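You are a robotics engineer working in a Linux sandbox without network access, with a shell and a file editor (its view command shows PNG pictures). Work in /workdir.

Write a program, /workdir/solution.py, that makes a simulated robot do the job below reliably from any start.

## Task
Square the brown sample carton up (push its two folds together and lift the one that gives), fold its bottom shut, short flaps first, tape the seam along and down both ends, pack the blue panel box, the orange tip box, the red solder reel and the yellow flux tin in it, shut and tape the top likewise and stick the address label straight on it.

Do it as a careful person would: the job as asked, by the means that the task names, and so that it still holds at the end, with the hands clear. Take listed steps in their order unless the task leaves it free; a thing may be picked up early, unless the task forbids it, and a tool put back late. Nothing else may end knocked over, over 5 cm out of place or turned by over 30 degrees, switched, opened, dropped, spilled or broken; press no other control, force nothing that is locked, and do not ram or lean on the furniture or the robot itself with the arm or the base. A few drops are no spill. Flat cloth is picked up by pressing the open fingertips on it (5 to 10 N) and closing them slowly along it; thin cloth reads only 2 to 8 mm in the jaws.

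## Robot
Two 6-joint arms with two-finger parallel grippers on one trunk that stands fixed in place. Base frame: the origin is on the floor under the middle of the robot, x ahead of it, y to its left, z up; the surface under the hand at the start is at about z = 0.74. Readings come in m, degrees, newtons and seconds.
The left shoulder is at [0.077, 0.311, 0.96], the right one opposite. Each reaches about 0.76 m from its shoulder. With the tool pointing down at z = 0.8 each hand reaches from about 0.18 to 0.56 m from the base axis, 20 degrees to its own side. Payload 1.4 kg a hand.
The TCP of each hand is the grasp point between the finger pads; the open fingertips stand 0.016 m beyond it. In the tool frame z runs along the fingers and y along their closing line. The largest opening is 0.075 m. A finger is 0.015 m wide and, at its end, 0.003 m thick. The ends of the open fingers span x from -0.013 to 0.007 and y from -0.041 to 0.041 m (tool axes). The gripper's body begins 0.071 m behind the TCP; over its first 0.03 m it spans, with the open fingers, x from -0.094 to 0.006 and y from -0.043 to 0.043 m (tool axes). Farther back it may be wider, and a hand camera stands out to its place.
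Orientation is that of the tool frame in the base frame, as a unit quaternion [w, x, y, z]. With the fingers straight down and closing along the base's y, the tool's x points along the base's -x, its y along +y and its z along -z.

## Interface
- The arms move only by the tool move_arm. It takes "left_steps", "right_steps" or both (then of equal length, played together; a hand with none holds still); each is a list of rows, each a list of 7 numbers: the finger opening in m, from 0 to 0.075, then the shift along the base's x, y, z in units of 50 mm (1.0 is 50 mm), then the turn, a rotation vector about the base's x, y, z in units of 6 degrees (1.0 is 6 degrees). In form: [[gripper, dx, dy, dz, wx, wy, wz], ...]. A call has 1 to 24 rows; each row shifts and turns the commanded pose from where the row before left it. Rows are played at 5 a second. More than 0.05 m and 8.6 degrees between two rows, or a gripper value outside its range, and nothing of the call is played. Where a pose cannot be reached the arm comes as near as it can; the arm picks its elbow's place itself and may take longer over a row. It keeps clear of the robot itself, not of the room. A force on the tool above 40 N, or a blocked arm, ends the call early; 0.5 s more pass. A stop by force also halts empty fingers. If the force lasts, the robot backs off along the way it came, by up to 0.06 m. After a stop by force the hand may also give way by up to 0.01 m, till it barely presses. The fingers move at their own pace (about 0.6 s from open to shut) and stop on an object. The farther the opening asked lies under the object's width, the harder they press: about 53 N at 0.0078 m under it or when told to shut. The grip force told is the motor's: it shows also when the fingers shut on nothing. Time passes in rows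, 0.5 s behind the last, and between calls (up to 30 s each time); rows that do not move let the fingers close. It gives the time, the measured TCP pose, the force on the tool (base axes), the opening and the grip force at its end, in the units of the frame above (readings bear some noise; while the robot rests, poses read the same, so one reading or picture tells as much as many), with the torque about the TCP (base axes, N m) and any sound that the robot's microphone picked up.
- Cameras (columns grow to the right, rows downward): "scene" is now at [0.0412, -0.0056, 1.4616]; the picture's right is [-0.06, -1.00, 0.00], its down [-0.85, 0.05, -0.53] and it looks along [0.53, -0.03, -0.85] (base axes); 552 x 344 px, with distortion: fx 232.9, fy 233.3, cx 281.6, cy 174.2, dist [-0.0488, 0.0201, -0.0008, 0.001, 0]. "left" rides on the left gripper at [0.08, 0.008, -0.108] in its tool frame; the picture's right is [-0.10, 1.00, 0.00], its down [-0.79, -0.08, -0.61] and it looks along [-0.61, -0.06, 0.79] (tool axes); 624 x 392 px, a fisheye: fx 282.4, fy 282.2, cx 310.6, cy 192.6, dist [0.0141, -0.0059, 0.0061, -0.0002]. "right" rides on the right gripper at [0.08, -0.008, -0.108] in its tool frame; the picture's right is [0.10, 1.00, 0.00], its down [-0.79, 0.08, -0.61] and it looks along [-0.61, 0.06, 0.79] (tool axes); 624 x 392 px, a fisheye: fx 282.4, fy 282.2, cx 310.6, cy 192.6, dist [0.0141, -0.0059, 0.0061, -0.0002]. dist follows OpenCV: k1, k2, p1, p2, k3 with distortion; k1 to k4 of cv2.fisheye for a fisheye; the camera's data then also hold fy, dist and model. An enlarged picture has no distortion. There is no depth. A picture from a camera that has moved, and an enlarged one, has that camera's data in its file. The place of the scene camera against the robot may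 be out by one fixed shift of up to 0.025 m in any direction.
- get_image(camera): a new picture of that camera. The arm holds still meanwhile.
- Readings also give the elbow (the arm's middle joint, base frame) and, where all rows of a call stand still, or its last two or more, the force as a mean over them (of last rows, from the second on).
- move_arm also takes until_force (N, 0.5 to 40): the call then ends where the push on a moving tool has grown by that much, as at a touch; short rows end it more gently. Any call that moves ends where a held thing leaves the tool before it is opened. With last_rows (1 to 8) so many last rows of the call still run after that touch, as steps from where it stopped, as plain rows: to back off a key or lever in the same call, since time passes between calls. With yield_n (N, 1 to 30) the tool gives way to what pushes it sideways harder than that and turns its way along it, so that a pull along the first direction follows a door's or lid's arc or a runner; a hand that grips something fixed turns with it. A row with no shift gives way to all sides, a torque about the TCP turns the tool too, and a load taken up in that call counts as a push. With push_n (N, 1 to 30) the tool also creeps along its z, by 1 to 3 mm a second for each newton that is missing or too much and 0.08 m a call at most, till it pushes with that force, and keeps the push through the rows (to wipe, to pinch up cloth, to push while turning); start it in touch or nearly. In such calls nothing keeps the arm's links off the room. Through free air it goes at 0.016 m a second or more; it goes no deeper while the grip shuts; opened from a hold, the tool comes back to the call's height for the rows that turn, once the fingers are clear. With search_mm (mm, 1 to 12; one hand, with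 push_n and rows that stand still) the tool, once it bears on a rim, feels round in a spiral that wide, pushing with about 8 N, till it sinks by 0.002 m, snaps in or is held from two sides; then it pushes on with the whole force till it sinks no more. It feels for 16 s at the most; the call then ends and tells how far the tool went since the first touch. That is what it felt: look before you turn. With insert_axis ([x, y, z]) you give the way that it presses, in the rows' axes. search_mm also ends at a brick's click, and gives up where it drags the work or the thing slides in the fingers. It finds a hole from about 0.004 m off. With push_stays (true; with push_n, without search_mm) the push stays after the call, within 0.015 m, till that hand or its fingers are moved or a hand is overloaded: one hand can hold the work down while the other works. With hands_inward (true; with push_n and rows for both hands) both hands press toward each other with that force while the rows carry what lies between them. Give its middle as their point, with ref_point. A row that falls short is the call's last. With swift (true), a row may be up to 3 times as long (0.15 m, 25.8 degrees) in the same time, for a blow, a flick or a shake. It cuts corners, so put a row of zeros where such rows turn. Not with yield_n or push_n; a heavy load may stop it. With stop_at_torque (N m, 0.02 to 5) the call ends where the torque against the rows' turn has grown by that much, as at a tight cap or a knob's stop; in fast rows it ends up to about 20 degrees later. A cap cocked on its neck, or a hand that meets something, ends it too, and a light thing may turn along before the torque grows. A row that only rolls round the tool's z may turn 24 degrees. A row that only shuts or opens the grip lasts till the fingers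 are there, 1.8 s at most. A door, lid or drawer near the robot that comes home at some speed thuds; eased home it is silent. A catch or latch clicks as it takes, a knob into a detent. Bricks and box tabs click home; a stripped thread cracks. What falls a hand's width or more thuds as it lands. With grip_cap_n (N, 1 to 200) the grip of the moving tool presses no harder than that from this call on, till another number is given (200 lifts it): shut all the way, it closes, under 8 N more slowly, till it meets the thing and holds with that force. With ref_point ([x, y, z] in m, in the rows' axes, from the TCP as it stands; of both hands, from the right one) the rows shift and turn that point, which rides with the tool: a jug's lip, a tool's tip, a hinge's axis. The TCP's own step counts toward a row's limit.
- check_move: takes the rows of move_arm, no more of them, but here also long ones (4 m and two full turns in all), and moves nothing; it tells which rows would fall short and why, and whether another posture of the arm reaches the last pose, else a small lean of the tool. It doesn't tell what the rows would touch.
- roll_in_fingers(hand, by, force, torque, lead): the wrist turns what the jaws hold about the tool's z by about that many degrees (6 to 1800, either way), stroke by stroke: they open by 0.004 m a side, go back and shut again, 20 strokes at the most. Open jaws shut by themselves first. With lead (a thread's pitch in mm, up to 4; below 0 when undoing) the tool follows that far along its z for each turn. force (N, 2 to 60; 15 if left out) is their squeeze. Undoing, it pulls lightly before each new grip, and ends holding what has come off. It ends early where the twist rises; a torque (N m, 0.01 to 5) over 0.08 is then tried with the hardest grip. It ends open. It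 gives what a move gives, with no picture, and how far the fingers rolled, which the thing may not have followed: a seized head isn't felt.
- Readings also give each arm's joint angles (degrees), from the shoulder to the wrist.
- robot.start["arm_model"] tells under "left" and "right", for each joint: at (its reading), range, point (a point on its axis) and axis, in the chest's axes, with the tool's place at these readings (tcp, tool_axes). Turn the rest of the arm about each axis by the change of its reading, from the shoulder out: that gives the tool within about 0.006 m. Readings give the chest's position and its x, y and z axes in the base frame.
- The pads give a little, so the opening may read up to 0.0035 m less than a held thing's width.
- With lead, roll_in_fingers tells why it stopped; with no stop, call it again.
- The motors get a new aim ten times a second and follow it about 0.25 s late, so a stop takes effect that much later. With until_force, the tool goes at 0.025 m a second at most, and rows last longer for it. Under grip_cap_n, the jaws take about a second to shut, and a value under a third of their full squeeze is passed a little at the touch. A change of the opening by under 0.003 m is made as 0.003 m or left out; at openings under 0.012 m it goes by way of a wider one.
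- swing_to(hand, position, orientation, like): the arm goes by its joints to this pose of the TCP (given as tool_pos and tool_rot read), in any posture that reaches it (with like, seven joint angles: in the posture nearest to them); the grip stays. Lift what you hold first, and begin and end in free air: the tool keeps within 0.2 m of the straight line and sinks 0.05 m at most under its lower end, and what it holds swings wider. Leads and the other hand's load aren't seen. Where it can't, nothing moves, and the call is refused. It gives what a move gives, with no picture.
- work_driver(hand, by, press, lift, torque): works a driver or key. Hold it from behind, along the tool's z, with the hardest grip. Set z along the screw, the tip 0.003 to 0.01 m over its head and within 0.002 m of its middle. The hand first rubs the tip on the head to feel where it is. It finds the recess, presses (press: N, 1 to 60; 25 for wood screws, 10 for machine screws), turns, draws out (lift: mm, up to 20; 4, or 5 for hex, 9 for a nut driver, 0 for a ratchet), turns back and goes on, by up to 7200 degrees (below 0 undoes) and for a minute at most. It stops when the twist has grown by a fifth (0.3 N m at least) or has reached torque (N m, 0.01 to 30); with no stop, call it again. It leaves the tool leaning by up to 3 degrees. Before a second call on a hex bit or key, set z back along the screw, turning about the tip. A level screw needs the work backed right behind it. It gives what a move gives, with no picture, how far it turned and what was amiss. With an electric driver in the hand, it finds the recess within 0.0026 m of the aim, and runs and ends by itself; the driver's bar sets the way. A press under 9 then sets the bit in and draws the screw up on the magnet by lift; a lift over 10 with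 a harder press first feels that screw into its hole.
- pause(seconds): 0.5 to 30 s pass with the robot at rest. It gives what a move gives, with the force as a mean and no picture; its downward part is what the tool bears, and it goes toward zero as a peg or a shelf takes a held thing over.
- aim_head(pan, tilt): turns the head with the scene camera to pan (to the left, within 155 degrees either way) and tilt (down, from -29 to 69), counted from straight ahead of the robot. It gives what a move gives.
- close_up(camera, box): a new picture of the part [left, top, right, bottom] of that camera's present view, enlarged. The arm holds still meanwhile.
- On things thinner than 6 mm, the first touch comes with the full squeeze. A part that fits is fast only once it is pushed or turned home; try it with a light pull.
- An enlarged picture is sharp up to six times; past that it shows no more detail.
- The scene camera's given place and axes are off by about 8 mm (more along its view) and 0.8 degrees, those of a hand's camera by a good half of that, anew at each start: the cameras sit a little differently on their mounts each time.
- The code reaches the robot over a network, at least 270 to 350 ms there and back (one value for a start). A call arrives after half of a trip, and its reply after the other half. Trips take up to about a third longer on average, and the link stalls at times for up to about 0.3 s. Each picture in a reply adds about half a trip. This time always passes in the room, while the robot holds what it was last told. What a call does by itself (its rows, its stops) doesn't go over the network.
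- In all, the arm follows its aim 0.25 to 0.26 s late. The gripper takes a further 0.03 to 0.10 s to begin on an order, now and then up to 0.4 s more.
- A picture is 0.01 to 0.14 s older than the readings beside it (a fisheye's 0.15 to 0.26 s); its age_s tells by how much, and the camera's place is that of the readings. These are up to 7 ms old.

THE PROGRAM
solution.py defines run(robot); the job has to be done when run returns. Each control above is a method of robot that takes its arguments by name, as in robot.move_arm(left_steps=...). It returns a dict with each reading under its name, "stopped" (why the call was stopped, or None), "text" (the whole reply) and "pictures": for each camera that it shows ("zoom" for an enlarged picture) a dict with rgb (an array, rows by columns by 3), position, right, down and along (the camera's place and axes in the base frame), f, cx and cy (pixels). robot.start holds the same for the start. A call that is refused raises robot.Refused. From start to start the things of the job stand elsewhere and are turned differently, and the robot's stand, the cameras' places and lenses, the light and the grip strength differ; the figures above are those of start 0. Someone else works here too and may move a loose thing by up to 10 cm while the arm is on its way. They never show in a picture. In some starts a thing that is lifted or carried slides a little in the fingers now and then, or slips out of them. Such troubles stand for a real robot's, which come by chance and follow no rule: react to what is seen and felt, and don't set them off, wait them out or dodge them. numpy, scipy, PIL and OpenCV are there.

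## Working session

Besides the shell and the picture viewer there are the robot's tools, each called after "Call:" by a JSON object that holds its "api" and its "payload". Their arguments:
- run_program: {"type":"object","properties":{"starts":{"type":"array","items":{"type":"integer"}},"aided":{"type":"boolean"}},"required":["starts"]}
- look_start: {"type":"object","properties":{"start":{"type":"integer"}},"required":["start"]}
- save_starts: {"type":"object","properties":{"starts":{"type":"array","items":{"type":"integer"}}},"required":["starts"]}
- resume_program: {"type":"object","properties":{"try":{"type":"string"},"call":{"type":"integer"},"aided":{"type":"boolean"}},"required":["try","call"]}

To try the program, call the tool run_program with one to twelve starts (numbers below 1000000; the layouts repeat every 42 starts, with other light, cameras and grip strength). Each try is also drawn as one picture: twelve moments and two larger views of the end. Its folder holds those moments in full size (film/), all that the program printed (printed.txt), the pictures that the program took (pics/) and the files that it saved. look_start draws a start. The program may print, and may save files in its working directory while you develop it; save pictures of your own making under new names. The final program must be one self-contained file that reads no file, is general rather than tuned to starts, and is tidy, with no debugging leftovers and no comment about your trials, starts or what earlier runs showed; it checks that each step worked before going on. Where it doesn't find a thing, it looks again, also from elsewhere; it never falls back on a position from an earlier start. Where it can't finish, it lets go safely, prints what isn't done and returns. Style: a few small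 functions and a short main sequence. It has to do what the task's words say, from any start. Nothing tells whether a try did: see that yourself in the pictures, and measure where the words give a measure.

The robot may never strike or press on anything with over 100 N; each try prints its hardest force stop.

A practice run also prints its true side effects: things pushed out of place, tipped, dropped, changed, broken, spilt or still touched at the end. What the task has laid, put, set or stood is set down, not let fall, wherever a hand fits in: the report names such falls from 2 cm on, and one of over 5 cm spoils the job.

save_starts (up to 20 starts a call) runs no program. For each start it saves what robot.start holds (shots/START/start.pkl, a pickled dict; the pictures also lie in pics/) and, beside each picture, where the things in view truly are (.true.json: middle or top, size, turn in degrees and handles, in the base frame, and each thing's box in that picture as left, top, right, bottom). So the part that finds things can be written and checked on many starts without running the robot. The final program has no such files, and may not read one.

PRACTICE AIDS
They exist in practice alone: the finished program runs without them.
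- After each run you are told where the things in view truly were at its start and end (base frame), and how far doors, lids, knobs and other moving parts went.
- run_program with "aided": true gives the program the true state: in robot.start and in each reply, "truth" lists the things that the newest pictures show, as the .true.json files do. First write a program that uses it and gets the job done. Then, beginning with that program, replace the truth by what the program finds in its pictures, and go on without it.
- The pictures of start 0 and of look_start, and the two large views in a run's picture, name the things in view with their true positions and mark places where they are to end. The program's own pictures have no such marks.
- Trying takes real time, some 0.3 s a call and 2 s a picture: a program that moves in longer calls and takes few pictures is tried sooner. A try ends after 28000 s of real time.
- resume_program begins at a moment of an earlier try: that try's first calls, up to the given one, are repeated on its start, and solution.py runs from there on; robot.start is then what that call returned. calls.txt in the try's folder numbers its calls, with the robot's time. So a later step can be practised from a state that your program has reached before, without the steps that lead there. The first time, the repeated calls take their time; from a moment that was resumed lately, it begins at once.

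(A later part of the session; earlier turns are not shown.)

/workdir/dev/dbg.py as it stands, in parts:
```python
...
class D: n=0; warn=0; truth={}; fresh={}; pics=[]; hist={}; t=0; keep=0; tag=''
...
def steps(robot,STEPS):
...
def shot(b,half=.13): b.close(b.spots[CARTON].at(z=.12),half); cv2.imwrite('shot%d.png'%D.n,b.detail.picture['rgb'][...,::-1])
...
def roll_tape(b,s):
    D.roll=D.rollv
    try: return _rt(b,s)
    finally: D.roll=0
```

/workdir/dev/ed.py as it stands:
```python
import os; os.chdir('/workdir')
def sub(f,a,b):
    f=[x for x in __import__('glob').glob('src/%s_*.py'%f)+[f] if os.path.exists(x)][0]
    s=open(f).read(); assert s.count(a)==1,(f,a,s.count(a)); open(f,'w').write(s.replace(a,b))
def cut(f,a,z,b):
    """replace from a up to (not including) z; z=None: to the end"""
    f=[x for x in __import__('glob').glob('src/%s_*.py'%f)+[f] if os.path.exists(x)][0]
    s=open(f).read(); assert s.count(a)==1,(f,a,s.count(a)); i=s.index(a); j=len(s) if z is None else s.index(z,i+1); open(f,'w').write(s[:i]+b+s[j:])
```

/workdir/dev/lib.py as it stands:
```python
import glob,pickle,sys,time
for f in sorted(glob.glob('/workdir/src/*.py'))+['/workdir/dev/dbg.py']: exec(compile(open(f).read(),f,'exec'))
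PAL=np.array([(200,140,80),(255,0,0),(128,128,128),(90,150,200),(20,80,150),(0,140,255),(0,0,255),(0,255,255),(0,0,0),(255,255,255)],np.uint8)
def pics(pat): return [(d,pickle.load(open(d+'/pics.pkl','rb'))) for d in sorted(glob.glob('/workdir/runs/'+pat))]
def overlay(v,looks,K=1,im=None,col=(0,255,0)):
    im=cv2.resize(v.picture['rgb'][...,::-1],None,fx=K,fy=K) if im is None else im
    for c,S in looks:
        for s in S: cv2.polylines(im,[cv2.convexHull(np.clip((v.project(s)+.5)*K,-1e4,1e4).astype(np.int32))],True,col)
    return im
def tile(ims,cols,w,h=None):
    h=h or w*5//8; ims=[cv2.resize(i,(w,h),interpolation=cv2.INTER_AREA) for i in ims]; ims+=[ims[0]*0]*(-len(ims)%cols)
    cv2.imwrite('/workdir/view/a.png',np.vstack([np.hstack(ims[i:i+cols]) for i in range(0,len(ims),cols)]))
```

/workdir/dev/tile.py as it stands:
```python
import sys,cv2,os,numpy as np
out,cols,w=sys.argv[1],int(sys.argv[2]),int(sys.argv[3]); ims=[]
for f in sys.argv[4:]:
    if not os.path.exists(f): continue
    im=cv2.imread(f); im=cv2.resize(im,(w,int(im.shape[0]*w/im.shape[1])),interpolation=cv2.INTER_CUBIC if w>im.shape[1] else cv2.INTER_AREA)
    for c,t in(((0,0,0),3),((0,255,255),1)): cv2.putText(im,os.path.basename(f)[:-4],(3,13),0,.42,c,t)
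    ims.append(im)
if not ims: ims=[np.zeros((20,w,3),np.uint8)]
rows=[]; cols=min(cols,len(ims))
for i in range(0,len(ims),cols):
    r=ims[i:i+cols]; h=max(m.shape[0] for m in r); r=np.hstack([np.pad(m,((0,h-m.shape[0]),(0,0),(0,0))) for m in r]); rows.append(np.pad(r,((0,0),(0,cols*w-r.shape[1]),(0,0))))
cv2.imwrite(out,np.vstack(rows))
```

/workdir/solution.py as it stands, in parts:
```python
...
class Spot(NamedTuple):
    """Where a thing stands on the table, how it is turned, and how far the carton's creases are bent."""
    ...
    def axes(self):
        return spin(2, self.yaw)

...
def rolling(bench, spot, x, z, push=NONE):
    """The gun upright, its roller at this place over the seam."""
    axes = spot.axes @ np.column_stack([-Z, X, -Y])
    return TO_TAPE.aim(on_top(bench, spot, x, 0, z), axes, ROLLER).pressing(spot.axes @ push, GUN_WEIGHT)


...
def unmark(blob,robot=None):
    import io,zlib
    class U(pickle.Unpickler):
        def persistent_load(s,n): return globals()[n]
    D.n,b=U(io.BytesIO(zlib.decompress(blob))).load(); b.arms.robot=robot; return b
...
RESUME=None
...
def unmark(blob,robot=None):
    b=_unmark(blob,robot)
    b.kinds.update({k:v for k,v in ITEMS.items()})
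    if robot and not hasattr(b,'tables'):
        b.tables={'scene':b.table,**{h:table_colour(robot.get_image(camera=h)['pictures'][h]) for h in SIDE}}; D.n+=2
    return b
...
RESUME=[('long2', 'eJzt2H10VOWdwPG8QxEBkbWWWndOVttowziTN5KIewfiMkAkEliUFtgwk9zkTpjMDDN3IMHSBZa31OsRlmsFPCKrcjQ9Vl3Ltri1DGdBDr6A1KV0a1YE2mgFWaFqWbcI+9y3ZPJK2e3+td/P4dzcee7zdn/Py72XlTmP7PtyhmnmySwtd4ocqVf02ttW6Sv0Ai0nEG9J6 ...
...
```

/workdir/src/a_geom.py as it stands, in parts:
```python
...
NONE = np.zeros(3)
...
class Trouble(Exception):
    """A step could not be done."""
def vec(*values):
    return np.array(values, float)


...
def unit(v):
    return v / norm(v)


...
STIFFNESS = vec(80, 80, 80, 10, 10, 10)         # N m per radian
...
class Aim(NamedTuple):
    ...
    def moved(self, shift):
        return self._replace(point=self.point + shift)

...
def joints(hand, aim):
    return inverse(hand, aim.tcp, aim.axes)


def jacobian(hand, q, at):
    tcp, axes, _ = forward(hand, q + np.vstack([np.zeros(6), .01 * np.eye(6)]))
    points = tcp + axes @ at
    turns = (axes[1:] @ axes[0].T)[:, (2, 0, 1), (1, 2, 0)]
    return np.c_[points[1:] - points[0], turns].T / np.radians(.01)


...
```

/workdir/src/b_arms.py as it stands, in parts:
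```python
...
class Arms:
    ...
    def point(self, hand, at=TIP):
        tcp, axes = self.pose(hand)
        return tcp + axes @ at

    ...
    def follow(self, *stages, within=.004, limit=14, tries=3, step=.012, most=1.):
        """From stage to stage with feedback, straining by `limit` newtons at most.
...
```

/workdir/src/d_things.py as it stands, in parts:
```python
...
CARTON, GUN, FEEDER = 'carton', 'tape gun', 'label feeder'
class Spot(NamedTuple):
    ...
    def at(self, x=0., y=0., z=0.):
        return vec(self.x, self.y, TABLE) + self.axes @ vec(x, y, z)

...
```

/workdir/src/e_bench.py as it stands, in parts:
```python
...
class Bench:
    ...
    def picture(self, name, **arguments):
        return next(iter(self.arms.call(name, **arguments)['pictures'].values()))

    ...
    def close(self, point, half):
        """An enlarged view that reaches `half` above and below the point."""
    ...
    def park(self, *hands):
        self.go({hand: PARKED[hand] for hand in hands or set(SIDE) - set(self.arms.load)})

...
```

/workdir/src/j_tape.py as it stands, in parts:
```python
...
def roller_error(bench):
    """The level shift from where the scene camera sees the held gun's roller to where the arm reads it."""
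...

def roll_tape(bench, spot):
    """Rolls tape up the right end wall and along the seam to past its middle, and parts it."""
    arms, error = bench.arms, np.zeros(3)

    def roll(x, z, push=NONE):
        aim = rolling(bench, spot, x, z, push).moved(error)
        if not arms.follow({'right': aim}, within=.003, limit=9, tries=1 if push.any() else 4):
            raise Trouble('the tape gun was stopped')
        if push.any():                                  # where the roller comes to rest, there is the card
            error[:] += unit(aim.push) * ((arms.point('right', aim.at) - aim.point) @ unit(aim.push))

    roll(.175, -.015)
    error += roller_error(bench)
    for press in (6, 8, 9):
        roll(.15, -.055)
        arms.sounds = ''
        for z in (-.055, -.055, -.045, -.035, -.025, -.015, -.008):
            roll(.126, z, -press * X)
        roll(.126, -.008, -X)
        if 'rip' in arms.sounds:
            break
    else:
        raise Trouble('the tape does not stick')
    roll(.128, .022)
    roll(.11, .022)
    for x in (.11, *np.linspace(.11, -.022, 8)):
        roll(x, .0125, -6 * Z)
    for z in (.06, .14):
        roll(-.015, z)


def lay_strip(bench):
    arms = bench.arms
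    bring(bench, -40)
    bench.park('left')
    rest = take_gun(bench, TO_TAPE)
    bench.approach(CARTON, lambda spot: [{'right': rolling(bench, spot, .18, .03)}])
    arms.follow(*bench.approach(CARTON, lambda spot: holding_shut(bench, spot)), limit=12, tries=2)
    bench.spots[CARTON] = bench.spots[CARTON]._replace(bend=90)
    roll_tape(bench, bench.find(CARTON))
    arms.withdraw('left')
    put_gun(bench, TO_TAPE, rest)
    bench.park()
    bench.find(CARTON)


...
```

```bash
cd /workdir && cat dev/dbg.py && cat src/i_gun.py && dev/lg 095 - 70
```

```text
# ---- development hooks
import pickle, time, traceback
np.set_printoptions(precision=4, suppress=True, linewidth=220)
class D: n=0; warn=0; truth={}; fresh={}; pics=[]; hist={}; t=0; keep=0; tag=''
def log(*a):
    s=' '.join(str(np.round(x,4)) if isinstance(x,(np.ndarray,float)) else '(%.3f,%.3f,%.0f,%.0f)'%x if isinstance(x,Spot) else str(x) for x in a)
    open('log.txt','a').write(s+'\n')
def mm(v): return np.round(np.asarray(v)*1000).astype(int)
_call=Arms.call
def call(s,name,**k):
    r=_call(s,name,**k); D.n+=1; D.t=r.get('t',D.t)
    T={t['name'].replace('brown sample carton','C'):t for t in r.get('truth',[])}
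    if r.get('pictures'):
        D.fresh=T; D.truth.update(T)
        if D.keep:
            for pic in r['pictures'].values(): D.pics.append(dict(n=D.n,tag=D.tag,pic=pic,truth=T,reading={k:v for k,v in s.reading.items() if k not in('pictures','text','truth','arm_model')}))
    extra=[l for l in r['text'].split('\n') if not l.startswith(('left_','right_','chest','head','t: ','left joints','right joints','truth','stops so far','hardest press'))]
    if extra and name not in('close_up','get_image') and extra!=['heard: rip']: D.warn+=1; D.warn<40 and log('  !',D.n,name,str(extra).replace('; the commanded pose is now the measured one','').replace(' (the readings are from after the stop)','').replace(', approached as far as the arm can','')[:200])
    return r
Arms.call=call
def st(a,tag=''):
    o=[f'#{D.n} t={D.t}',tag]
    for h in SIDE:
        if h in a.aim: o+=[h[0].upper(),mm(a.point(h,a.aim[h].at)),'e',mm(a.point(h,a.aim[h].at)-a.aim[h].point),'F',np.round(a.reading[h+'_ft_force']).astype(int),'w',a.width(h)]
    log(*o)
def ct():
    c=D.fresh.get('C'); o=[]
    if c: o+=['C',c['centre'],c['yaw'],c['tilt']]
    o+=[''.join(w[0] for w in k.split()[1:])+'=%d'%t['now'] for k,t in sorted(D.fresh.items()) if 'now' in t]
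    log('    true',*o)
def dump(): pickle.dump(D.pics,open('pics.pkl','wb'))
def true_spot(name,T=None):
    T=T or D.truth; t=T.get({CARTON:'C',GUN:'red tape gun'}.get(name,name))
    if not t: return None
    s=Spot(*t['centre'][:2],t['yaw'])
    return s.shifted(.075) if name==CARTON else s
def errors(b):
    o=[]
    for n,s in b.spots.items():
        t=true_spot(n); p=b.kinds[n].period
        o.append(n.split()[-1]+(' ?' if not t else ' %d,%d,%d'%(*mm(s.at()-t.at())[:2],wrap(s.yaw-t.yaw,p) if p else 0)))
    return ' | '.join(o)
def mark(b,name):
    a=b.arms; robot=a.robot; a.robot=None; a.reading={k:v for k,v in a.reading.items() if k not in('pictures','truth','arm_model')}
    w=b.whole; keep=w.colour,w.picture; w.hue=None; w.colour=np.zeros(w.colour.shape,np.uint8); w.picture={k:v for k,v in w.picture.items() if k!='rgb'}
    det=b.__dict__.pop('detail',None)
    import io,zlib
    class P(pickle.Pickler):
        def persistent_id(s,o): return o.__name__ if isinstance(o,type) and globals().get(o.__name__) is o else None
    f=io.BytesIO(); P(f).dump((D.n,b)); D.hist[name]=(D.n,zlib.compress(f.getvalue())); a.robot=robot; w.colour,w.picture=keep; b.detail=det
    pickle.dump(D.hist,open('state.pkl','wb')); log('== %s  call %d  t=%.0f'%(name,D.n,D.t))
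def unmark(blob,robot=None):
    import io,zlib
    class U(pickle.Unpickler):
        def persistent_load(s,n): return globals()[n]
    D.n,b=U(io.BytesIO(zlib.decompress(blob))).load(); b.arms.robot=robot; return b
def carton_truth(b):
    T=D.fresh; k=b.kinds[CARTON]; c=T.get('C')
    if not c: return None
    if isinstance(k,Flat): return true_spot(CARTON,T)
    if isinstance(k,Tube): return Spot(*c['centre'][:2],c['yaw'])
    t=T.get('C inside')
    if 'C left wall' in T and 'C right wall' in T:
        l,r=vec(*T['C left wall']['centre']),vec(*T['C right wall']['centre']); return Spot(*((l+r)/2)[:2],angle_of(*(r-l)[:2]))
    if t: return Spot(*t['top'][:2],t['yaw'])
_find=Bench.find
def find(b,name):
    s=_find(b,name); t=carton_truth(b) if name==CARTON else true_spot(name,D.fresh); p=b.kinds[name].period
    o=['#%d t=%.0f'%(D.n,D.t),'find',name.split()[-1],'(%.3f,%.3f,%.0f,%.0f)'%s,'m%.2f'%b.misfit]
    if t: o+=['err %d,%d,%d'%(*mm(s.at()-t.at())[:2],wrap(s.yaw-t.yaw,p) if p else 0)]
    if name==CARTON and D.fresh: o+=['tilt',D.fresh.get('C',{}).get('tilt')]+[''.join(w[0] for w in k.split()[1:])+'=%d'%t['now'] for k,t in sorted(D.fresh.items()) if 'now' in t]
    log(*o); return s
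Bench.find=find
_match=Bench.match
def match(b,name,*a):
    s=_match(b,name,*a)
    if s is None: log('   no match',name,'m%.2f'%b.misfit)
    return s
Bench.match=match
def V(f,v=1):
    def g(b):
        D.verbose=v
        try: f(b)
        finally: D.verbose=0
    return g
_together=together
def together(way,*a,**k):
    r=_together(way,*a,**k)
    if r[1]<.4 and 'at_folds' not in way.__qualname__: log('  low comfort',way.__qualname__.split('.')[0],'%.2f'%r[1])
    return r
_either=either
def either(way,*a,**k):
    r=_either(way,*a,**k)
    if r[1]<.4: log('  low comfort',way.__qualname__.split('.')[0],'%.2f'%r[1])
    return r
def peek(b,tag='',point=None,half=.19):
    b.close(b.spots[CARTON].at(z=.1) if point is None else point,half); st(b.arms,tag); ct()
RESUME=None
def steps(robot,STEPS):
    import base64
    global RESUME
    t=time.time(); b=None; names=[n for n,_ in STEPS]
    try:
        if RESUME:
            def off(e):
                r=unmark(base64.b64decode(e[1])).arms.reading
                return sum(norm(vec(*r[k])-robot.start[k]) for k in('left_tool_pos','right_tool_pos'))+1e-4*abs(r['t']-robot.start.get('t',0))
            RESUME=min(RESUME,key=off)
            b=unmark(base64.b64decode(RESUME[1]),robot); b.arms.reading={**b.arms.reading,**robot.start}; STEPS=STEPS[names.index(RESUME[0])+1:] if RESUME[0] in names else STEPS
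        else: b=Bench(Arms(robot)); b.calibrate(); b.survey(); log(b.fix,'edges',mm([b.near,b.back,b.left,b.right])); mark(b,'survey')
        for name,f in STEPS:
            D.tag=name; D.b=b; f(b); mark(b,name)
    except Exception: log(traceback.format_exc()[-700:])
    log('real %.0f sim %.0f calls %d'%(time.time()-t,D.t,D.n)); dump()
def why(hand,aims,obstacles,load=None):
    c=comfort(hand,aims,obstacles,load); i=int(c.argmin()); aim=aims[i]; q=joints(hand,aim); m=np.minimum(q-LOW,HIGH-q)
    if m.min()/14<=c[i]+1e-6: return '%s[%d] %.2f J%d=%.0f'%(hand[0],i,c[i],m.argmin()+1,q[m.argmin()])
    best=min(obstacles+TRUNK,key=lambda box: comfort(hand,[aim],[box],load)[0]+1e-6*(box is not TRUNK[0])); tool=hand_balls(aim.grip)
    if load is not None: tool=np.vstack([tool,load])
    B=arm_balls(hand,q,tool); g=best.gap(B); k=int((g+np.r_[np.full(13,-.03),-np.minimum(.2*(TIP[2]-tool[:,2]),.022)]).argmin())
    return '%s[%d] %.2f %s gap %d to %s'%(hand[0],i,c[i],'link%d'%k if k<13 else 'tool%s'%mm(tool[k-13,:3]),g[k]*1000,mm(best.middle))
_glide=Arms.glide
def glide(a,*S,**k):
    if D.split and len(S)>1: return all([glide(a,s,**k) for s in S])
    r=_glide(a,*S,**k); s=S[-1]
    if D.verbose>1: D.b.close(D.b.spots[CARTON].at(z=.08),.2)
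    if D.verbose:
        o=['#%d'%D.n]
        for h in s: o+=[h[0].upper(),mm(a.point(h,s[h].at)-s[h].point),np.round(a.reading[h+'_ft_force']).astype(int),'w%d'%(a.width(h)*1000)]
        for h in s if D.joints else (): o+=['q',np.round(joints(h,s[h])).astype(int),np.round(np.delete(a.reading[h+'_joint angles'],2)).astype(int),'lead',np.round(a.lead[h],1)]
        if D.verbose>1: o+=[mm(D.fresh.get('C',{}).get('centre',[0,0])[:2]),D.fresh.get('C',{}).get('yaw'),D.fresh.get('C',{}).get('tilt')]+[''.join(w[0] for w in k.split()[1:])+'=%d'%t['now'] for k,t in sorted(D.fresh.items()) if 'now' in t and abs(t['now'])>1.5]
        if D.zs: o+=['%s=%d'%(''.join(w[0] for w in k.split()),round(t['centre'][2]*1000-740)) for k,t in sorted(D.fresh.items()) if k.startswith('C ') and 'centre' in t]
        log(*o)
    return r
Arms.glide=glide; D.verbose=0; D.joints=0; D.split=0; D.zs=0
def overlay(view,looks,name):
    im=view.picture['rgb'][...,::-1].copy()
    for c,solids in looks:
        for s in solids: cv2.polylines(im,[cv2.convexHull(view.project(s).astype(np.int32))],True,(0,255,0),1)
    cv2.imwrite(name,im)
_fit=View.fit
def fit(v,looks,*a):
    r=_fit(v,looks,*a)
    if 'roller_error' in looks.__qualname__: overlay(v,looks(r),'ov%d.png'%D.n); log('   roller',mm(r[:2]),r[2])
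    return r
View.fit=fit
def flip(b): b.spots[CARTON]=b.spots[CARTON].shifted(turn=-180)
def shot(b,half=.13): b.close(b.spots[CARTON].at(z=.12),half); cv2.imwrite('shot%d.png'%D.n,b.detail.picture['rgb'][...,::-1])
_unmark=unmark
def unmark(blob,robot=None):
    b=_unmark(blob,robot)
    b.kinds.update({k:v for k,v in ITEMS.items()})
    if robot and not hasattr(b,'tables'):
        b.tables={'scene':b.table,**{h:table_colour(robot.get_image(camera=h)['pictures'][h]) for h in SIDE}}; D.n+=2
    return b
_m2=Bench.match
def m2(b,name,view,g):
    s=_m2(b,name,view,g)
    if view.fisheye:
        overlay(view,b.kinds[name].looks(s or g[0]),'ov%d.png'%D.n)
        if s: log('   hand sees',name.split()[0],mm(s.at()-g[0].at())[:2],'%.0f m%.2f'%(s.yaw-g[0].yaw,b.misfit))
    return s
Bench.match=m2
_lic=lies_in_carton
def lies_in_carton(b,h,name):
    r=_lic(b,h,name); t=D.fresh.get(name); sp=b.spots[CARTON]
    log('   in carton',name.split()[0],r,*([mm((vec(*t['centre'])-sp.at())@sp.axes),'yaw %.0f'%wrap(t['yaw']-sp.yaw,180),'tilt',t.get('tilt')] if t else [])); return r
_taped=taped
def taped(b):
    r=_taped(b); sp=b.spots[CARTON]; v=b.detail
    log('   taped',r,[int(100*min(norm(v.hue_at([on_top(b,sp,x,y)])-v.hue_at([on_top(b,sp,x,s) for s in(-.05,.05)])) for y in(-.011,.011))) for x in np.linspace(-.1,.1,11)]); return r
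_g2=Arms.glide
def g2(a,*S,**k):
    n=len(a.sounds); r=_g2(a,*S,**k)
    if D.roll and 'right' in S[-1]:
        aim=S[-1]['right']; sp=D.b.spots[CARTON]; o=on_top(D.b,sp); A=sp.axes; x=[]
        if D.roll>1:
            D.b.close(sp.at(.1,0,D.b.kinds[CARTON].rim),.09); cv2.imwrite('r%d.png'%D.n,D.b.detail.picture['rgb'][...,::-1]); c=carton_truth(D.b); g=D.fresh.get('red tape gun')
            x=['C',mm((c.at()-sp.at())@A)[:2] if c else '','G',mm((vec(*g['centre'])-o)@A) if g else '']
        log('#%d'%D.n,'aim',mm((aim.point-o)@A),'at',mm((a.point('right',aim.at)-o)@A),'F',np.round(vec(*a.reading['right_ft_force'])@A).astype(int),a.sounds[n:].replace('heard: ',''),*x)
    return r
Arms.glide=g2; D.roll=0; D.rollv=0
_rt=roll_tape
def roll_tape(b,s):
    D.roll=D.rollv
    try: return _rt(b,s)
    finally: D.roll=0


# ---------------------------------------------------------------- handling the tape gun

ROLLER, BALANCE, GUN_WEIGHT = vec(.141, -.05, .029), vec(.015, 0, .026), 4 * Z
GUN_BALLS = np.vstack([beads((-.14, -.017, .029), (-.02, -.017, .029), .018, 6),
                       beads((.09, -.03, .029), ROLLER, .026, 2),
                       np.c_[vec(.037, .0075, .029) + .028 * spin(2, np.arange(0, 360, 60))[..., 0], np.full(6, .031)]])
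TO_MOVE = [Hold(vec(x, -.017, .029), frame(vec(sin(slant), 0, -cos(slant)), -X))
           for x, slant in ((-.06, 18), (-.068, 8), (-.076, 0), (-.088, -10))]
TO_TAPE = Hold(vec(-.05, -.017, .025), frame(vec(sin(10), 0, -cos(10)), X))     # the wrist half a turn round


def over_gun(hold, spot, height, grip=0.):
    return hold.aim(spot.at(*BALANCE) + height * Z, spot.axes, BALANCE, grip)


def holds_gun(bench):
    return .016 < bench.arms.width('right') < .03


def take_gun(bench, hold):
    """Lifts the gun by its handle, and returns where it lay."""
    arms = bench.arms
    for _ in range(4):
        stages = bench.approach(GUN, lambda spot: [{'right': over_gun(hold, spot, up, .06)} for up in (.09, .035, 0)])
        arms.follow(*stages, within=.003, limit=8)
        arms.grip('right', 0)
        arms.wait(.5)
        if holds_gun(bench):
            spot = bench.spots.pop(GUN)
            arms.load['right'] = hold.load(GUN_BALLS)
            arms.glide(*({'right': over_gun(hold, spot, up).pressing(NONE, GUN_WEIGHT)} for up in (.01, .09)), step=.01)
            return spot
        arms.let_go('right', .06)
    raise Trouble('the tape gun cannot be gripped')


def put_gun(bench, hold, spot):
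    arms = bench.arms
    above, near = ({'right': over_gun(hold, spot, up).pressing(NONE, GUN_WEIGHT)} for up in (.1, .025))
    bench.go(above)
    arms.follow(near)
    arms.glide({'right': over_gun(hold, spot, -.002)}, step=.005)
    arms.let_go('right', .06, .08)
    del arms.load['right']
    bench.spots[GUN] = spot
    bench.find(GUN)


def gun_rest(bench):
    """A free spot off to the right, where the gun lies so that the hand can take it either way round."""
    def room(spot):
        balls = placed(GUN_BALLS, spot.at(), spot.axes)
        free = min(box.gap(balls).min() for box in bench.furniture[1:] + bench.things(GUN) + TRUNK)
        on_table = min(balls[4:, 0].min() - bench.near, balls[4:, 1].min() - bench.right) - .03
        aside = (np.linalg.norm((balls[:, :2] - (.42, 0)) * (.7, 1), axis=1) - balls[:, 3]).min()
        return min(free / .035, 1) + min(on_table / .02, 0) + 4 * min(aside, .34)

    def ease(spot):
        aims = [over_gun(hold, spot, up, .06) for hold in (TO_MOVE[1], TO_TAPE) for up in (0, .1)]
        return comfort('right', aims, bench.obstacles(GUN)).min()

    spots = [Spot(x, y, angle_of(x - .06, y + .3) + turn) for x in np.arange(.22, .56, .02)
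             for y in np.arange(-.6, -.15, .025) for turn in (70, 85, 100, -70, -85, -100)]
    return max(sorted(spots, key=room)[-600:], key=lambda spot: room(spot) + 2 * min(ease(spot), .6))


def easiest_hold(bench, *spots):
    """The hold that suits the gun best at all these spots, and its score."""
    scores = [comfort('right', [over_gun(hold, spot, up, .06) for spot in spots for up in (0, .09)],
                      bench.obstacles(GUN)).min().clip(max=.7) for hold in TO_MOVE]
    return TO_MOVE[np.argmax(scores)], max(scores)


def move_gun(bench, goal):
    for _ in range(3):
        if easiest_hold(bench, bench.spots[GUN])[1] < .4:
            drag(bench, GUN, vec(.037, .0075, .058), .045 * X, 12)      # the handle is too near the trunk
    hold = easiest_hold(bench, bench.spots[GUN], goal)[0]
    take_gun(bench, hold)
    put_gun(bench, hold, goal)
runs/095_start1
#740 t=1536 find carton (0.428,-0.018,-2,53) m0.00 tilt 90 bbf=90 btf=53 fbf=90 ftf=53 lbf=89 ltf=87 rtf=87
#749 t=1554 find carton (0.428,-0.024,-31,59) m0.01 tilt 90 btf=53 ftf=53 lbf=89 ltf=87 rtf=87
#752 t=1558 find carton (0.428,-0.024,-31,59) m0.01 tilt 90 btf=53 ftf=53 lbf=89 ltf=87 rtf=87
#761 t=1573 find carton (0.422,-0.019,-35,59) m0.01 tilt 90 btf=52 ftf=52 lbf=89 ltf=87 rtf=87
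#764 t=1582 find gun (0.530,-0.357,82,0) m0.00 err 2,-4,0
#774 t=1602 find carton (0.422,-0.019,-35,58) m0.05 tilt 90 btf=52 ftf=52 lbf=89 ltf=87 rtf=87
#776 t=1607 find carton (0.423,-0.018,-35,58) m0.06 tilt 90 btf=52 ftf=52 lbf=89 ltf=87 rtf=87
#787 t=1622 find carton (0.421,-0.018,-35,90) m0.03 err -2,-1,0 tilt 90 btf=86 ftf=86 lbf=89 ltf=89 lw=89 rtf=89
#789 aim [175 0 -15] at [167 -8 -15] F [-3 -3 -4] C [1 1] G [232 -4 116]
#791 aim [175 0 -15] at [173 -1 -13] F [2 0 -4] C [1 1] G [233 1 121]
#793 aim [175 0 -15] at [174 0 -12] F [0 -1 -5] C [1 1] G [233 2 122]
#795 aim [175 0 -15] at [174 -1 -15] F [-3 -1 -5] C [1 1] G [233 2 119]
 roller [0 12] -6.5
#798 aim [143 10 -55] at [143 9 -52] F [0 0 -3] C [1 1] G [201 12 83]
#800 aim [119 10 -55] at [99 4 -61] F [9 4 -5] rip C [-4 2] G [171 9 70]
#802 aim [99 10 -55] at [97 10 -56] F [8 1 -5] C [-5 2] G [159 7 81]
#804 aim [97 10 -45] at [97 9 -49] F [4 0 -6] rip C [-5 2] G [159 10 87]
 ! 805 move_arm ['heard: snap, rip']
#806 aim [97 10 -35] at [97 11 -36] F [5 0 -4] snap, rip C [-5 2] G [160 12 99]
#808 aim [97 10 -25] at [97 11 -23] F [5 0 -7] rip C [-5 2] G [161 11 111]
#810 aim [97 10 -15] at [97 10 -15] F [5 0 -5] C [-5 2] G [161 11 119]
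#812 aim [97 10 -8] at [97 10 -9] F [6 0 -6] rip C [-5 2] G [161 11 125]
#814 aim [97 10 -8] at [101 10 -6] F [0 -2 -5] C [-5 2] G [161 9 129]
#816 aim [103 10 22] at [107 13 24] F [4 5 -4] C [-5 2] G [165 14 156]
#818 aim [103 10 22] at [106 11 24] F [2 1 -5] C [-5 2] G [164 13 157]
#820 aim [103 10 22] at [103 10 23] F [1 1 -4] C [-5 2] G [163 12 157]
#822 aim [85 10 22] at [85 8 20] F [1 1 -4] C [-5 2] G [144 10 153]
#824 aim [85 10 12] at [101 -7 -14] F [2 1 -2] C [-5 2] G [158 -1 123]
#826 aim [85 10 -14] at [100 1 -31] F [3 1 -2] C [-5 2] G [158 4 105]
#828 aim [66 10 -31] at [98 7 -39] F [7 2 -4] rip C [-5 2] G [153 4 98]
#830 aim [47 10 -39] at [92 11 -41] F [8 0 -3] C [-9 2] G [143 4 98]
#832 aim [29 10 -41] at [80 12 -41] F [10 2 -4] C [-12 1] G [130 4 100]
#834 aim [10 10 -41] at [68 11 -39] F [10 0 -4] C [-16 0] G [120 2 103]
#836 aim [-9 10 -39] at [55 9 -37] F [14 3 -3] rip C [-21 -1] G [107 0 106]
#838 aim [-28 10 -37] at [47 5 -35] F [20 3 -6] C [-24 -4] G [99 -5 109]
 ! 839 move_arm ['right hand out of reach: row 2 (row 2: the arm would meet the other arm; short by 0.011 m and 0.0 degrees)']
#840 aim [-47 10 -35] at [45 3 -35] F [18 1 -5] C [-26 -5] G [97 -7 109]
da>
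 lay_strip(bench)
 roll_tape(bench, bench.find(CARTON))
 try: return _rt(b,s)
 roll(x, .0125, -6 * Z)
<run_path>.Trouble: the tape gun was stopped
real 220 sim 1678 calls 840
```

```bash
cd /workdir && ls runs/095_start1 | head -50 | tr '\n' ' ' && python3 dev/tile.py view/t.png 3 420 runs/095_start1/r{798,802,820,822,824,828}.png
```

```text
calls.txt film film.png log.txt ov796.png pics pics.pkl printed.txt r789.png r791.png r793.png r795.png r798.png r800.png r802.png r804.png r806.png r808.png r810.png r812.png r814.png r816.png r818.png r820.png r822.png r824.png r826.png r828.png r830.png r832.png r834.png r836.png r838.png r840.png solution.py 
```

View /workdir/view/t.png

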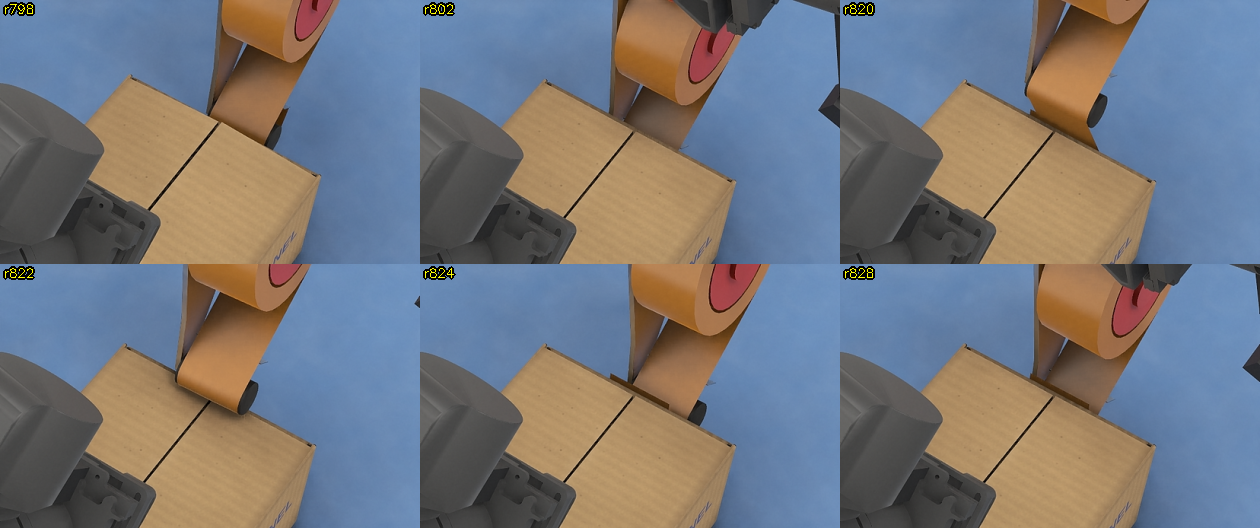

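```bash
cd /workdir && cat dev/offline.py && grep -n "STIFFNESS\|FRICTION" src/a_geom.py && cat > /tmp/c.py <<'E'
exec(open('/workdir/solution.py').read())
import base64
b=unmark(base64.b64decode(RESUME[0][1]))
sp=Spot(.421,-.018,-35,90)
for x,z in((.126,-.05),(.11,.0125),(.0,.0125)):
    aim=rolling(b,sp,x,z); q=joints('right',aim); J=jacobian('right',q,aim.at)[:3]
    C=sp.axes.T@(J/STIFFNESS@J.T)@sp.axes
    print(q.round(),'\n',(C*1000).round(1),'\n',(sp.axes.T@J).round(2))
E
python3 /tmp/c.py; grep -n "snap" runs/08[3-9]*/log.txt | head
```

```text
exec(open('/workdir/dev/lib.py').read())
import json,os
os.makedirs('/tmp/fake',exist_ok=True); os.chdir('/tmp/fake')
def truth(s):
    o={}
    for c in ('left','right','scene'):
        d=json.load(open(f'/workdir/shots/{s}/pics/000_{c}.true.json'))
        for t in d['things']: o[t['name'].replace('brown sample carton','C')]=t
    return o
exec(open('/workdir/dev/fake.py').read().split("if __name__")[0].replace("S={}; exec(open('/workdir/solution.py').read(),S);","S=globals();"))
SCORES=[]
class Dry(Bench):
    def __init__(s,n):
        T=truth(n); s.arms=Arms(Fake(n)); s.kinds={GUN:Gun(),CARTON:Flat(),FEEDER:Feeder(),**ITEMS}; s.n=n
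        if 'C' not in T: t=T['C inside']; T['C']=dict(centre=Spot(*t['top'][:2],t['yaw']).at(0,.042),yaw=t['yaw'])
        if 'red tape gun' not in T: T['red tape gun']=dict(centre=(.369,-.356),yaw=10)
        s.spots={k:true_spot(k,T) for k in s.kinds}; g=s.spots[GUN]; s.near=max(.18,g.x-.195); far=g.x+.5; s.back=far-.21; s.left=g.y+.865; s.right=g.y-.32
        s.furniture=[Box(vec(s.near+.35,0,TABLE-.1),vec(.36,1,.1)),Box(vec(far,(s.left+s.right)/2,.9),vec(.21,.24,.16)),Box(vec(.5,s.left+.22,1),vec(1,.2,1))]
        s.park()
    def find(s,name): return s.spots[name]
_tog=together
def together(*a,**k):
    r=_tog(*a,**k); SCORES.append(r[1]); return r
_eit=either
def either(*a,**k):
    r=_eit(*a,**k); SCORES.append(r[1]); return r
def F(s): return '(%.2f,%.2f,%.0f)'%s[:3]
116:STIFFNESS = vec(80, 80, 80, 10, 10, 10)         # N m per radian
117:FRICTION = vec(1, 1, 1, .15, .15, .15)          # N m
[  9.  22. 112. -30.  45. -10.] 
 [[16.8  3.4  3.8]
 [ 3.4  5.9  5.1]
 [ 3.8  5.1  7.1]] 
 [[-0.44 -0.12 -0.29 -0.2   0.19 -0.23]
 [ 0.26 -0.12 -0.29 -0.2  -0.01  0.01]
 [ 0.   -0.47 -0.37 -0.15 -0.03  0.03]]
[ 11.  15. 107. -18.  47. -10.] 
 [[16.2  3.1  3.4]
 [ 3.1  5.7  5. ]
 [ 3.4  5.   7.4]] 
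 [[-0.44 -0.07 -0.25 -0.2   0.19 -0.23]
 [ 0.24 -0.07 -0.26 -0.2  -0.01  0.01]
 [ 0.   -0.46 -0.4  -0.16 -0.03  0.03]]
[ 25.   1. 124. -23.  60.  -6.] 
 [[14.   3.4  2.7]
 [ 3.4  7.4  6.7]
 [ 2.7  6.7  8.2]] 
 [[-0.44 -0.05 -0.19 -0.14  0.19 -0.23]
 [ 0.13 -0.09 -0.32 -0.24  0.01  0.01]
 [ 0.   -0.43 -0.42 -0.19 -0.02  0.03]]
runs/086_start1/log.txt:81:  ! 308 move_arm ['heard: snap']
runs/086_start1/log.txt:83:0.11 pheard: snap
runs/086_start1/log.txt:85:0.14 pheard: snap
runs/087_start1/log.txt:11:  ! 411 move_arm ['heard: snap']
runs/088_start1/log.txt:36:  ! 410 move_arm ['heard: snap']
runs/088_start1/log.txt:37:#410 aim [-36  14 147] at [-36  16 149] F [ 0 -2 -6] snap
runs/089_start1/log.txt:35:  ! 410 move_arm ['heard: snap']
runs/089_start1/log.txt:36:#410 aim [-38  11 147] at [-38  11 149] F [ 0 -2 -7] snap
```

```bash
cd /workdir && python3 - <<'E'
exec(open('/workdir/dev/ed.py').read())
cut('j','def roll_tape','def lay_strip','''def roll_tape(bench, spot):
    """Rolls tape up the right end wall and along the seam to past its middle, and parts it."""
    arms, error = bench.arms, np.zeros(3)

    def roll(x, z, push=NONE):
        aim = rolling(bench, spot, x, z, push).moved(error)
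        if not arms.follow({'right': aim}, within=.003, limit=9, tries=1 if push.any() else 4):
            raise Trouble('the tape gun was stopped')
        if push.any():                                  # where the roller comes to rest, there is the card
            error[:] += unit(aim.push) * ((arms.point('right', aim.at) - aim.point) @ unit(aim.push))

    roll(.175, -.015)
    error += roller_error(bench)
    for press in (6, 8, 9):
        roll(.15, -.055)
        arms.sounds = ''
        for part in (.3, .6):
            roll(.126, -.055, -part * press * X)
        for z in (-.055, -.055, -.045, -.035, -.025, -.015, -.008):
            roll(.126, z, -press * X)
        roll(.126, -.008, -X)
        if 'rip' in arms.sounds:
            break
    else:
        raise Trouble('the tape does not stick')
    roll(.128, .022)
    roll(.095, .022)
    for press in (2, 4):
        roll(.095, .0125, -press * Z)
    for x in np.linspace(.095, -.022, 8):
        roll(x, .0125, -6 * Z)
    for z in (.06, .14):
        roll(-.015, z)


''')
E
cat > dev/x4.py <<'E'
def look(b):
    b.park(); sp=b.spots[FEEDER]; b.close(sp.at(z=.06),.09); cv2.imwrite('feeder.png',b.detail.picture['rgb'][...,::-1])
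    b.close(vec(.9,.005,.87),.15); cv2.imwrite('leaf.png',b.detail.picture['rgb'][...,::-1])
_ls=lay_strip
def lay_strip(b): _ls(b); shot(b,.13)
def run(robot):
    D.keep=0; D.rollv=1
    steps(robot,[('long2',0),('look',look),('tape2',tape_seam)])
E
dev/res "093_start1:long2" dev/x4.py
```

```text
runs/093_start1 long2 call 737
17:43:44
```

Call:
{"api": "resume_program", "payload": {"try": "093_start1", "call": 737, "aided": true}}

```text
start 1: the program ran to its end; ended at 1918 s after 208 calls; force stops 0; side effects: none; picture: runs/096_start1/film.png
truly, at the start (base frame, m): blue panel box middle [0.692, 0.183, 0.759], turned -10.0 degrees; brown sample carton inside top [0.463, 0.144, 0.818], turned -92.0 degrees; orange tip box middle [0.599, -0.431, 0.752], turned -138.0 degrees; red solder reel middle [0.619, 0.311, 0.756], turned 157.0 degrees; yellow flux tin middle [0.443, -0.392, 0.755], turned 170.0 degrees; address label middle [0.448, 0.335, 0.815], turned -90.0 degrees; brown sample carton back bottom flap middle [0.414, -0.005, 0.751], turned to 0.0 degrees (shut 90.0, open 0.0); brown sample carton back wall middle [0.501, -0.007, 0.751], turned to 178.0 degrees (shut 90.0, open 0.0); brown sample carton front bottom flap middle [0.419, 0.145, 0.742], turned to 0.0 degrees (shut 90.0, open 0.0); brown sample carton left bottom flap middle [0.424, 0.18, 0.748], turned to 0.0 degrees (shut 90.0, open 0.0); label feeder middle [0.481, 0.335, 0.777], turned -90.0 degrees; brown sample carton back top flap middle [0.587, -0.01, 0.751], turned to 0.0 degrees (shut 90.0, open 0.0); red tape gun middle [0.519, -0.256, 0.769], turned 10.0 degrees; brown sample carton left wall middle [0.506, 0.178, 0.748], turned to 2.0 degrees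 (shut 90.0, open 0.0); brown sample carton front top flap middle [0.592, 0.14, 0.742], turned to 0.0 degrees (shut 90.0, open 0.0)
truly, at the end (base frame, m): brown sample carton middle [0.488, 0.038, 0.79], turned -45.0 degrees; address label middle [0.448, 0.335, 0.815], turned -90.0 degrees; label feeder middle [0.481, 0.335, 0.777], turned -90.0 degrees; red tape gun middle [0.519, -0.363, 0.769], turned 93.0 degrees; brown sample carton left wall middle [0.355, 0.062, 0.79], turned to 89.6 degrees (shut 90.0, open 0.0); brown sample carton back wall middle [0.38, -0.071, 0.79], turned to 90.4 degrees (shut 90.0, open 0.0); brown sample carton left top flap middle [0.382, 0.035, 0.834], turned to 89.9 degrees (shut 90.0, open 0.0); brown sample carton back top flap middle [0.407, -0.044, 0.838], turned to 90.2 degrees (shut 90.0, open 0.0); brown sample carton right top flap middle [0.486, -0.069, 0.834], turned to 89.9 degrees (shut 90.0, open 0.0)
truly, parts that move: brown sample carton back bottom flap turns from 90 (shut) to 0 (open) degrees: 0 at the start, 0 to 90 on the way, 90 at the end; brown sample carton back wall turns from 90 (shut) to 0 (open) degrees: 178 at the start, 90.3 to 178 on the way, 90.4 at the end; brown sample carton front bottom flap turns from 90 (shut) to 0 (open) degrees: 0 at the start, 0 to 90 on the way, 90 at the end; brown sample carton left bottom flap turns from 90 (shut) to 0 (open) degrees: 0 at the start, 0 to 89.7 on the way, 89.7 at the end; brown sample carton back top flap turns from 90 (shut) to 0 (open) degrees: 0 at the start, 0 to 90.3 on the way, 90.2 at the end; brown sample carton left wall turns from 90 (shut) to 0 (open) degrees: 2 at the start, 2 to 89.7 on the way, 89.6 at the end; brown sample carton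 front top flap turns from 90 (shut) to 0 (open) degrees: 0 at the start, 0 to 90.3 on the way, 90.1 at the end; brown sample carton left top flap turns from 90 (shut) to 0 (open) degrees: 87.4 at the start, 87.4 to 90 on the way, 89.9 at the end
```

```bash
cd /workdir && dev/lg 096 - 110 | grep -v "find carton" ; ls runs/096*/*.png
```

```text
runs/096_start1
== look call 741 t=1538
#768 t=1594 find gun (0.530,-0.357,82,0) m0.00 err 2,-4,0
#792 aim [175 0 -15] at [168 -8 -15] F [2 2 -4] 
#793 aim [175 0 -15] at [171 -1 -14] F [0 0 -4] 
#794 aim [175 0 -15] at [173 0 -14] F [0 0 -3] 
 roller [7 14] -7.25
#796 aim [147 15 -55] at [147 14 -50] F [0 0 -4] 
#797 aim [147 15 -55] at [147 15 -55] F [0 2 -4] 
#798 aim [123 15 -55] at [107 10 -62] F [2 1 -5] 
#799 aim [107 15 -55] at [100 14 -56] F [5 1 -4] 
#800 aim [100 15 -55] at [97 15 -55] F [5 -2 -4] rip
#801 aim [97 15 -55] at [96 15 -55] F [5 -1 -6] 
#802 aim [96 15 -45] at [97 14 -45] F [6 0 -6] rip
 ! 803 move_arm ['heard: snap, rip']
#803 aim [97 15 -35] at [97 15 -37] F [6 -1 -7] snap, rip
#804 aim [97 15 -25] at [97 16 -26] F [8 2 -3] rip
#805 aim [97 15 -15] at [97 14 -15] F [6 0 -6] 
#806 aim [97 15 -8] at [97 14 -9] F [3 -4 -6] rip
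#807 aim [97 15 -8] at [101 17 -4] F [2 -1 -4] 
#808 aim [103 15 22] at [106 16 21] F [-1 -3 -7] 
#809 aim [103 15 22] at [105 17 25] F [3 3 -3] 
#810 aim [103 15 22] at [101 13 21] F [1 1 -5] 
#811 aim [103 15 22] at [103 14 22] F [-2 0 -5] 
#812 aim [70 15 22] at [71 15 24] F [0 2 -1] 
#813 aim [70 15 12] at [71 19 18] F [0 0 -1] 
#814 aim [70 15 18] at [70 14 18] F [-1 -1 -1] 
#815 aim [70 15 18] at [70 13 17] F [-1 0 1] rip
#816 aim [53 15 17] at [60 15 17] F [1 2 2] rip
#817 aim [36 15 17] at [38 16 18] F [1 3 1] rip
#818 aim [20 15 18] at [20 14 18] F [3 3 2] rip
#819 aim [3 15 18] at [5 14 18] F [1 1 2] rip
#820 aim [-14 15 18] at [-15 13 18] F [1 0 1] rip
#821 aim [-30 15 18] at [-31 14 19] F [1 2 1] rip
#822 aim [-47 15 19] at [-48 14 19] F [1 1 0] rip
#823 aim [-40 15 67] at [-49 20 72] F [0 1 -4] 
#824 aim [-40 15 67] at [-43 18 70] F [-1 0 -5] 
#825 aim [-40 15 67] at [-41 16 69] F [0 0 -4] 
 ! 826 move_arm ['heard: snap']
#826 aim [-40 15 147] at [-39 17 149] F [0 -1 -7] snap
#827 aim [-40 15 147] at [-39 16 147] F [0 -1 -5] 
#837 t=1708 find gun (0.525,-0.360,88,0) m0.00 err 2,-3,1
 taped True [0, 0, 0, 18, 39, 38, 37, 37, 36, 37, 40]
#875 t=1799 find gun (0.526,-0.361,88,0) m0.01 err 3,-4,1
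#898 aim [175 0 -15] at [170 -5 -7] F [-2 -2 -3] 
#899 aim [175 0 -15] at [170 -2 -15] F [-2 -3 -5] 
#900 aim [175 0 -15] at [173 -1 -15] F [1 0 -3] 
 roller [5 14] -7.25
#902 aim [144 13 -55] at [146 13 -54] F [2 2 -3] 
#903 aim [120 13 -55] at [108 10 -61] F [4 4 -6] 
#904 aim [108 13 -55] at [106 14 -54] F [8 4 -6] rip
#905 aim [106 13 -55] at [103 14 -55] F [6 1 -5] 
#906 aim [103 13 -55] at [104 13 -54] F [6 -1 -4] 
#907 aim [104 13 -45] at [103 12 -50] F [9 3 -8] 
 ! 908 move_arm ['heard: snap, rip']
#908 aim [103 13 -35] at [103 12 -37] F [6 0 -6] snap, rip
#909 aim [103 13 -25] at [104 12 -25] F [5 -1 -7] rip
#910 aim [104 13 -15] at [103 12 -16] F [6 1 -5] 
#911 aim [103 13 -8] at [104 13 -9] F [6 -1 -5] rip
#912 aim [104 13 -8] at [107 15 -5] F [2 0 -4] 
#913 aim [109 13 22] at [111 17 22] F [-2 -3 -6] 
#914 aim [109 13 22] at [110 17 25] F [1 2 -5] 
#915 aim [109 13 22] at [108 13 23] F [-1 -2 -5] 
#916 aim [76 13 22] at [76 11 21] F [0 2 -4] 
#917 aim [76 13 12] at [77 14 18] F [2 4 -1] rip
#918 aim [76 13 18] at [78 10 17] F [-1 0 0] 
#919 aim [76 13 17] at [77 10 16] F [0 0 2] 
#920 aim [60 13 16] at [66 14 16] F [2 1 1] rip
#921 aim [43 13 16] at [45 15 17] F [3 4 2] rip
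#922 aim [26 13 17] at [27 14 17] F [2 1 1] rip
#923 aim [10 13 17] at [10 13 17] F [1 1 2] rip
#924 aim [-7 13 17] at [-7 13 17] F [1 1 2] rip
#925 aim [-24 13 17] at [-24 12 18] F [2 1 2] rip
#926 aim [-41 13 18] at [-42 12 18] F [1 0 0] rip
#927 aim [-34 13 66] at [-42 19 74] F [0 4 -3] 
#928 aim [-34 13 66] at [-36 15 68] F [-1 -1 -6] 
#929 aim [-34 13 66] at [-34 15 67] F [-1 2 -3] 
 ! 930 move_arm ['heard: snap']
#930 aim [-34 13 146] at [-33 14 148] F [-1 -2 -6] snap
#940 t=1907 find gun (0.522,-0.367,94,0) m0.01 err 3,-4,0
 taped True [42, 40, 39, 38, 38, 38, 37, 37, 37, 37, 39]
== tape2 call 945 t=1916
real 424 sim 1916 calls 945
runs/096_start1/feeder.png
runs/096_start1/film.png
runs/096_start1/leaf.png
runs/096_start1/ov795.png
runs/096_start1/ov901.png
runs/096_start1/shot841.png
runs/096_start1/shot944.png
```

```bash
cd /workdir && python3 dev/tile.py view/t.png 2 620 runs/096_start1/{shot841,shot944,feeder,leaf}.png
```

```text
(no output)
```

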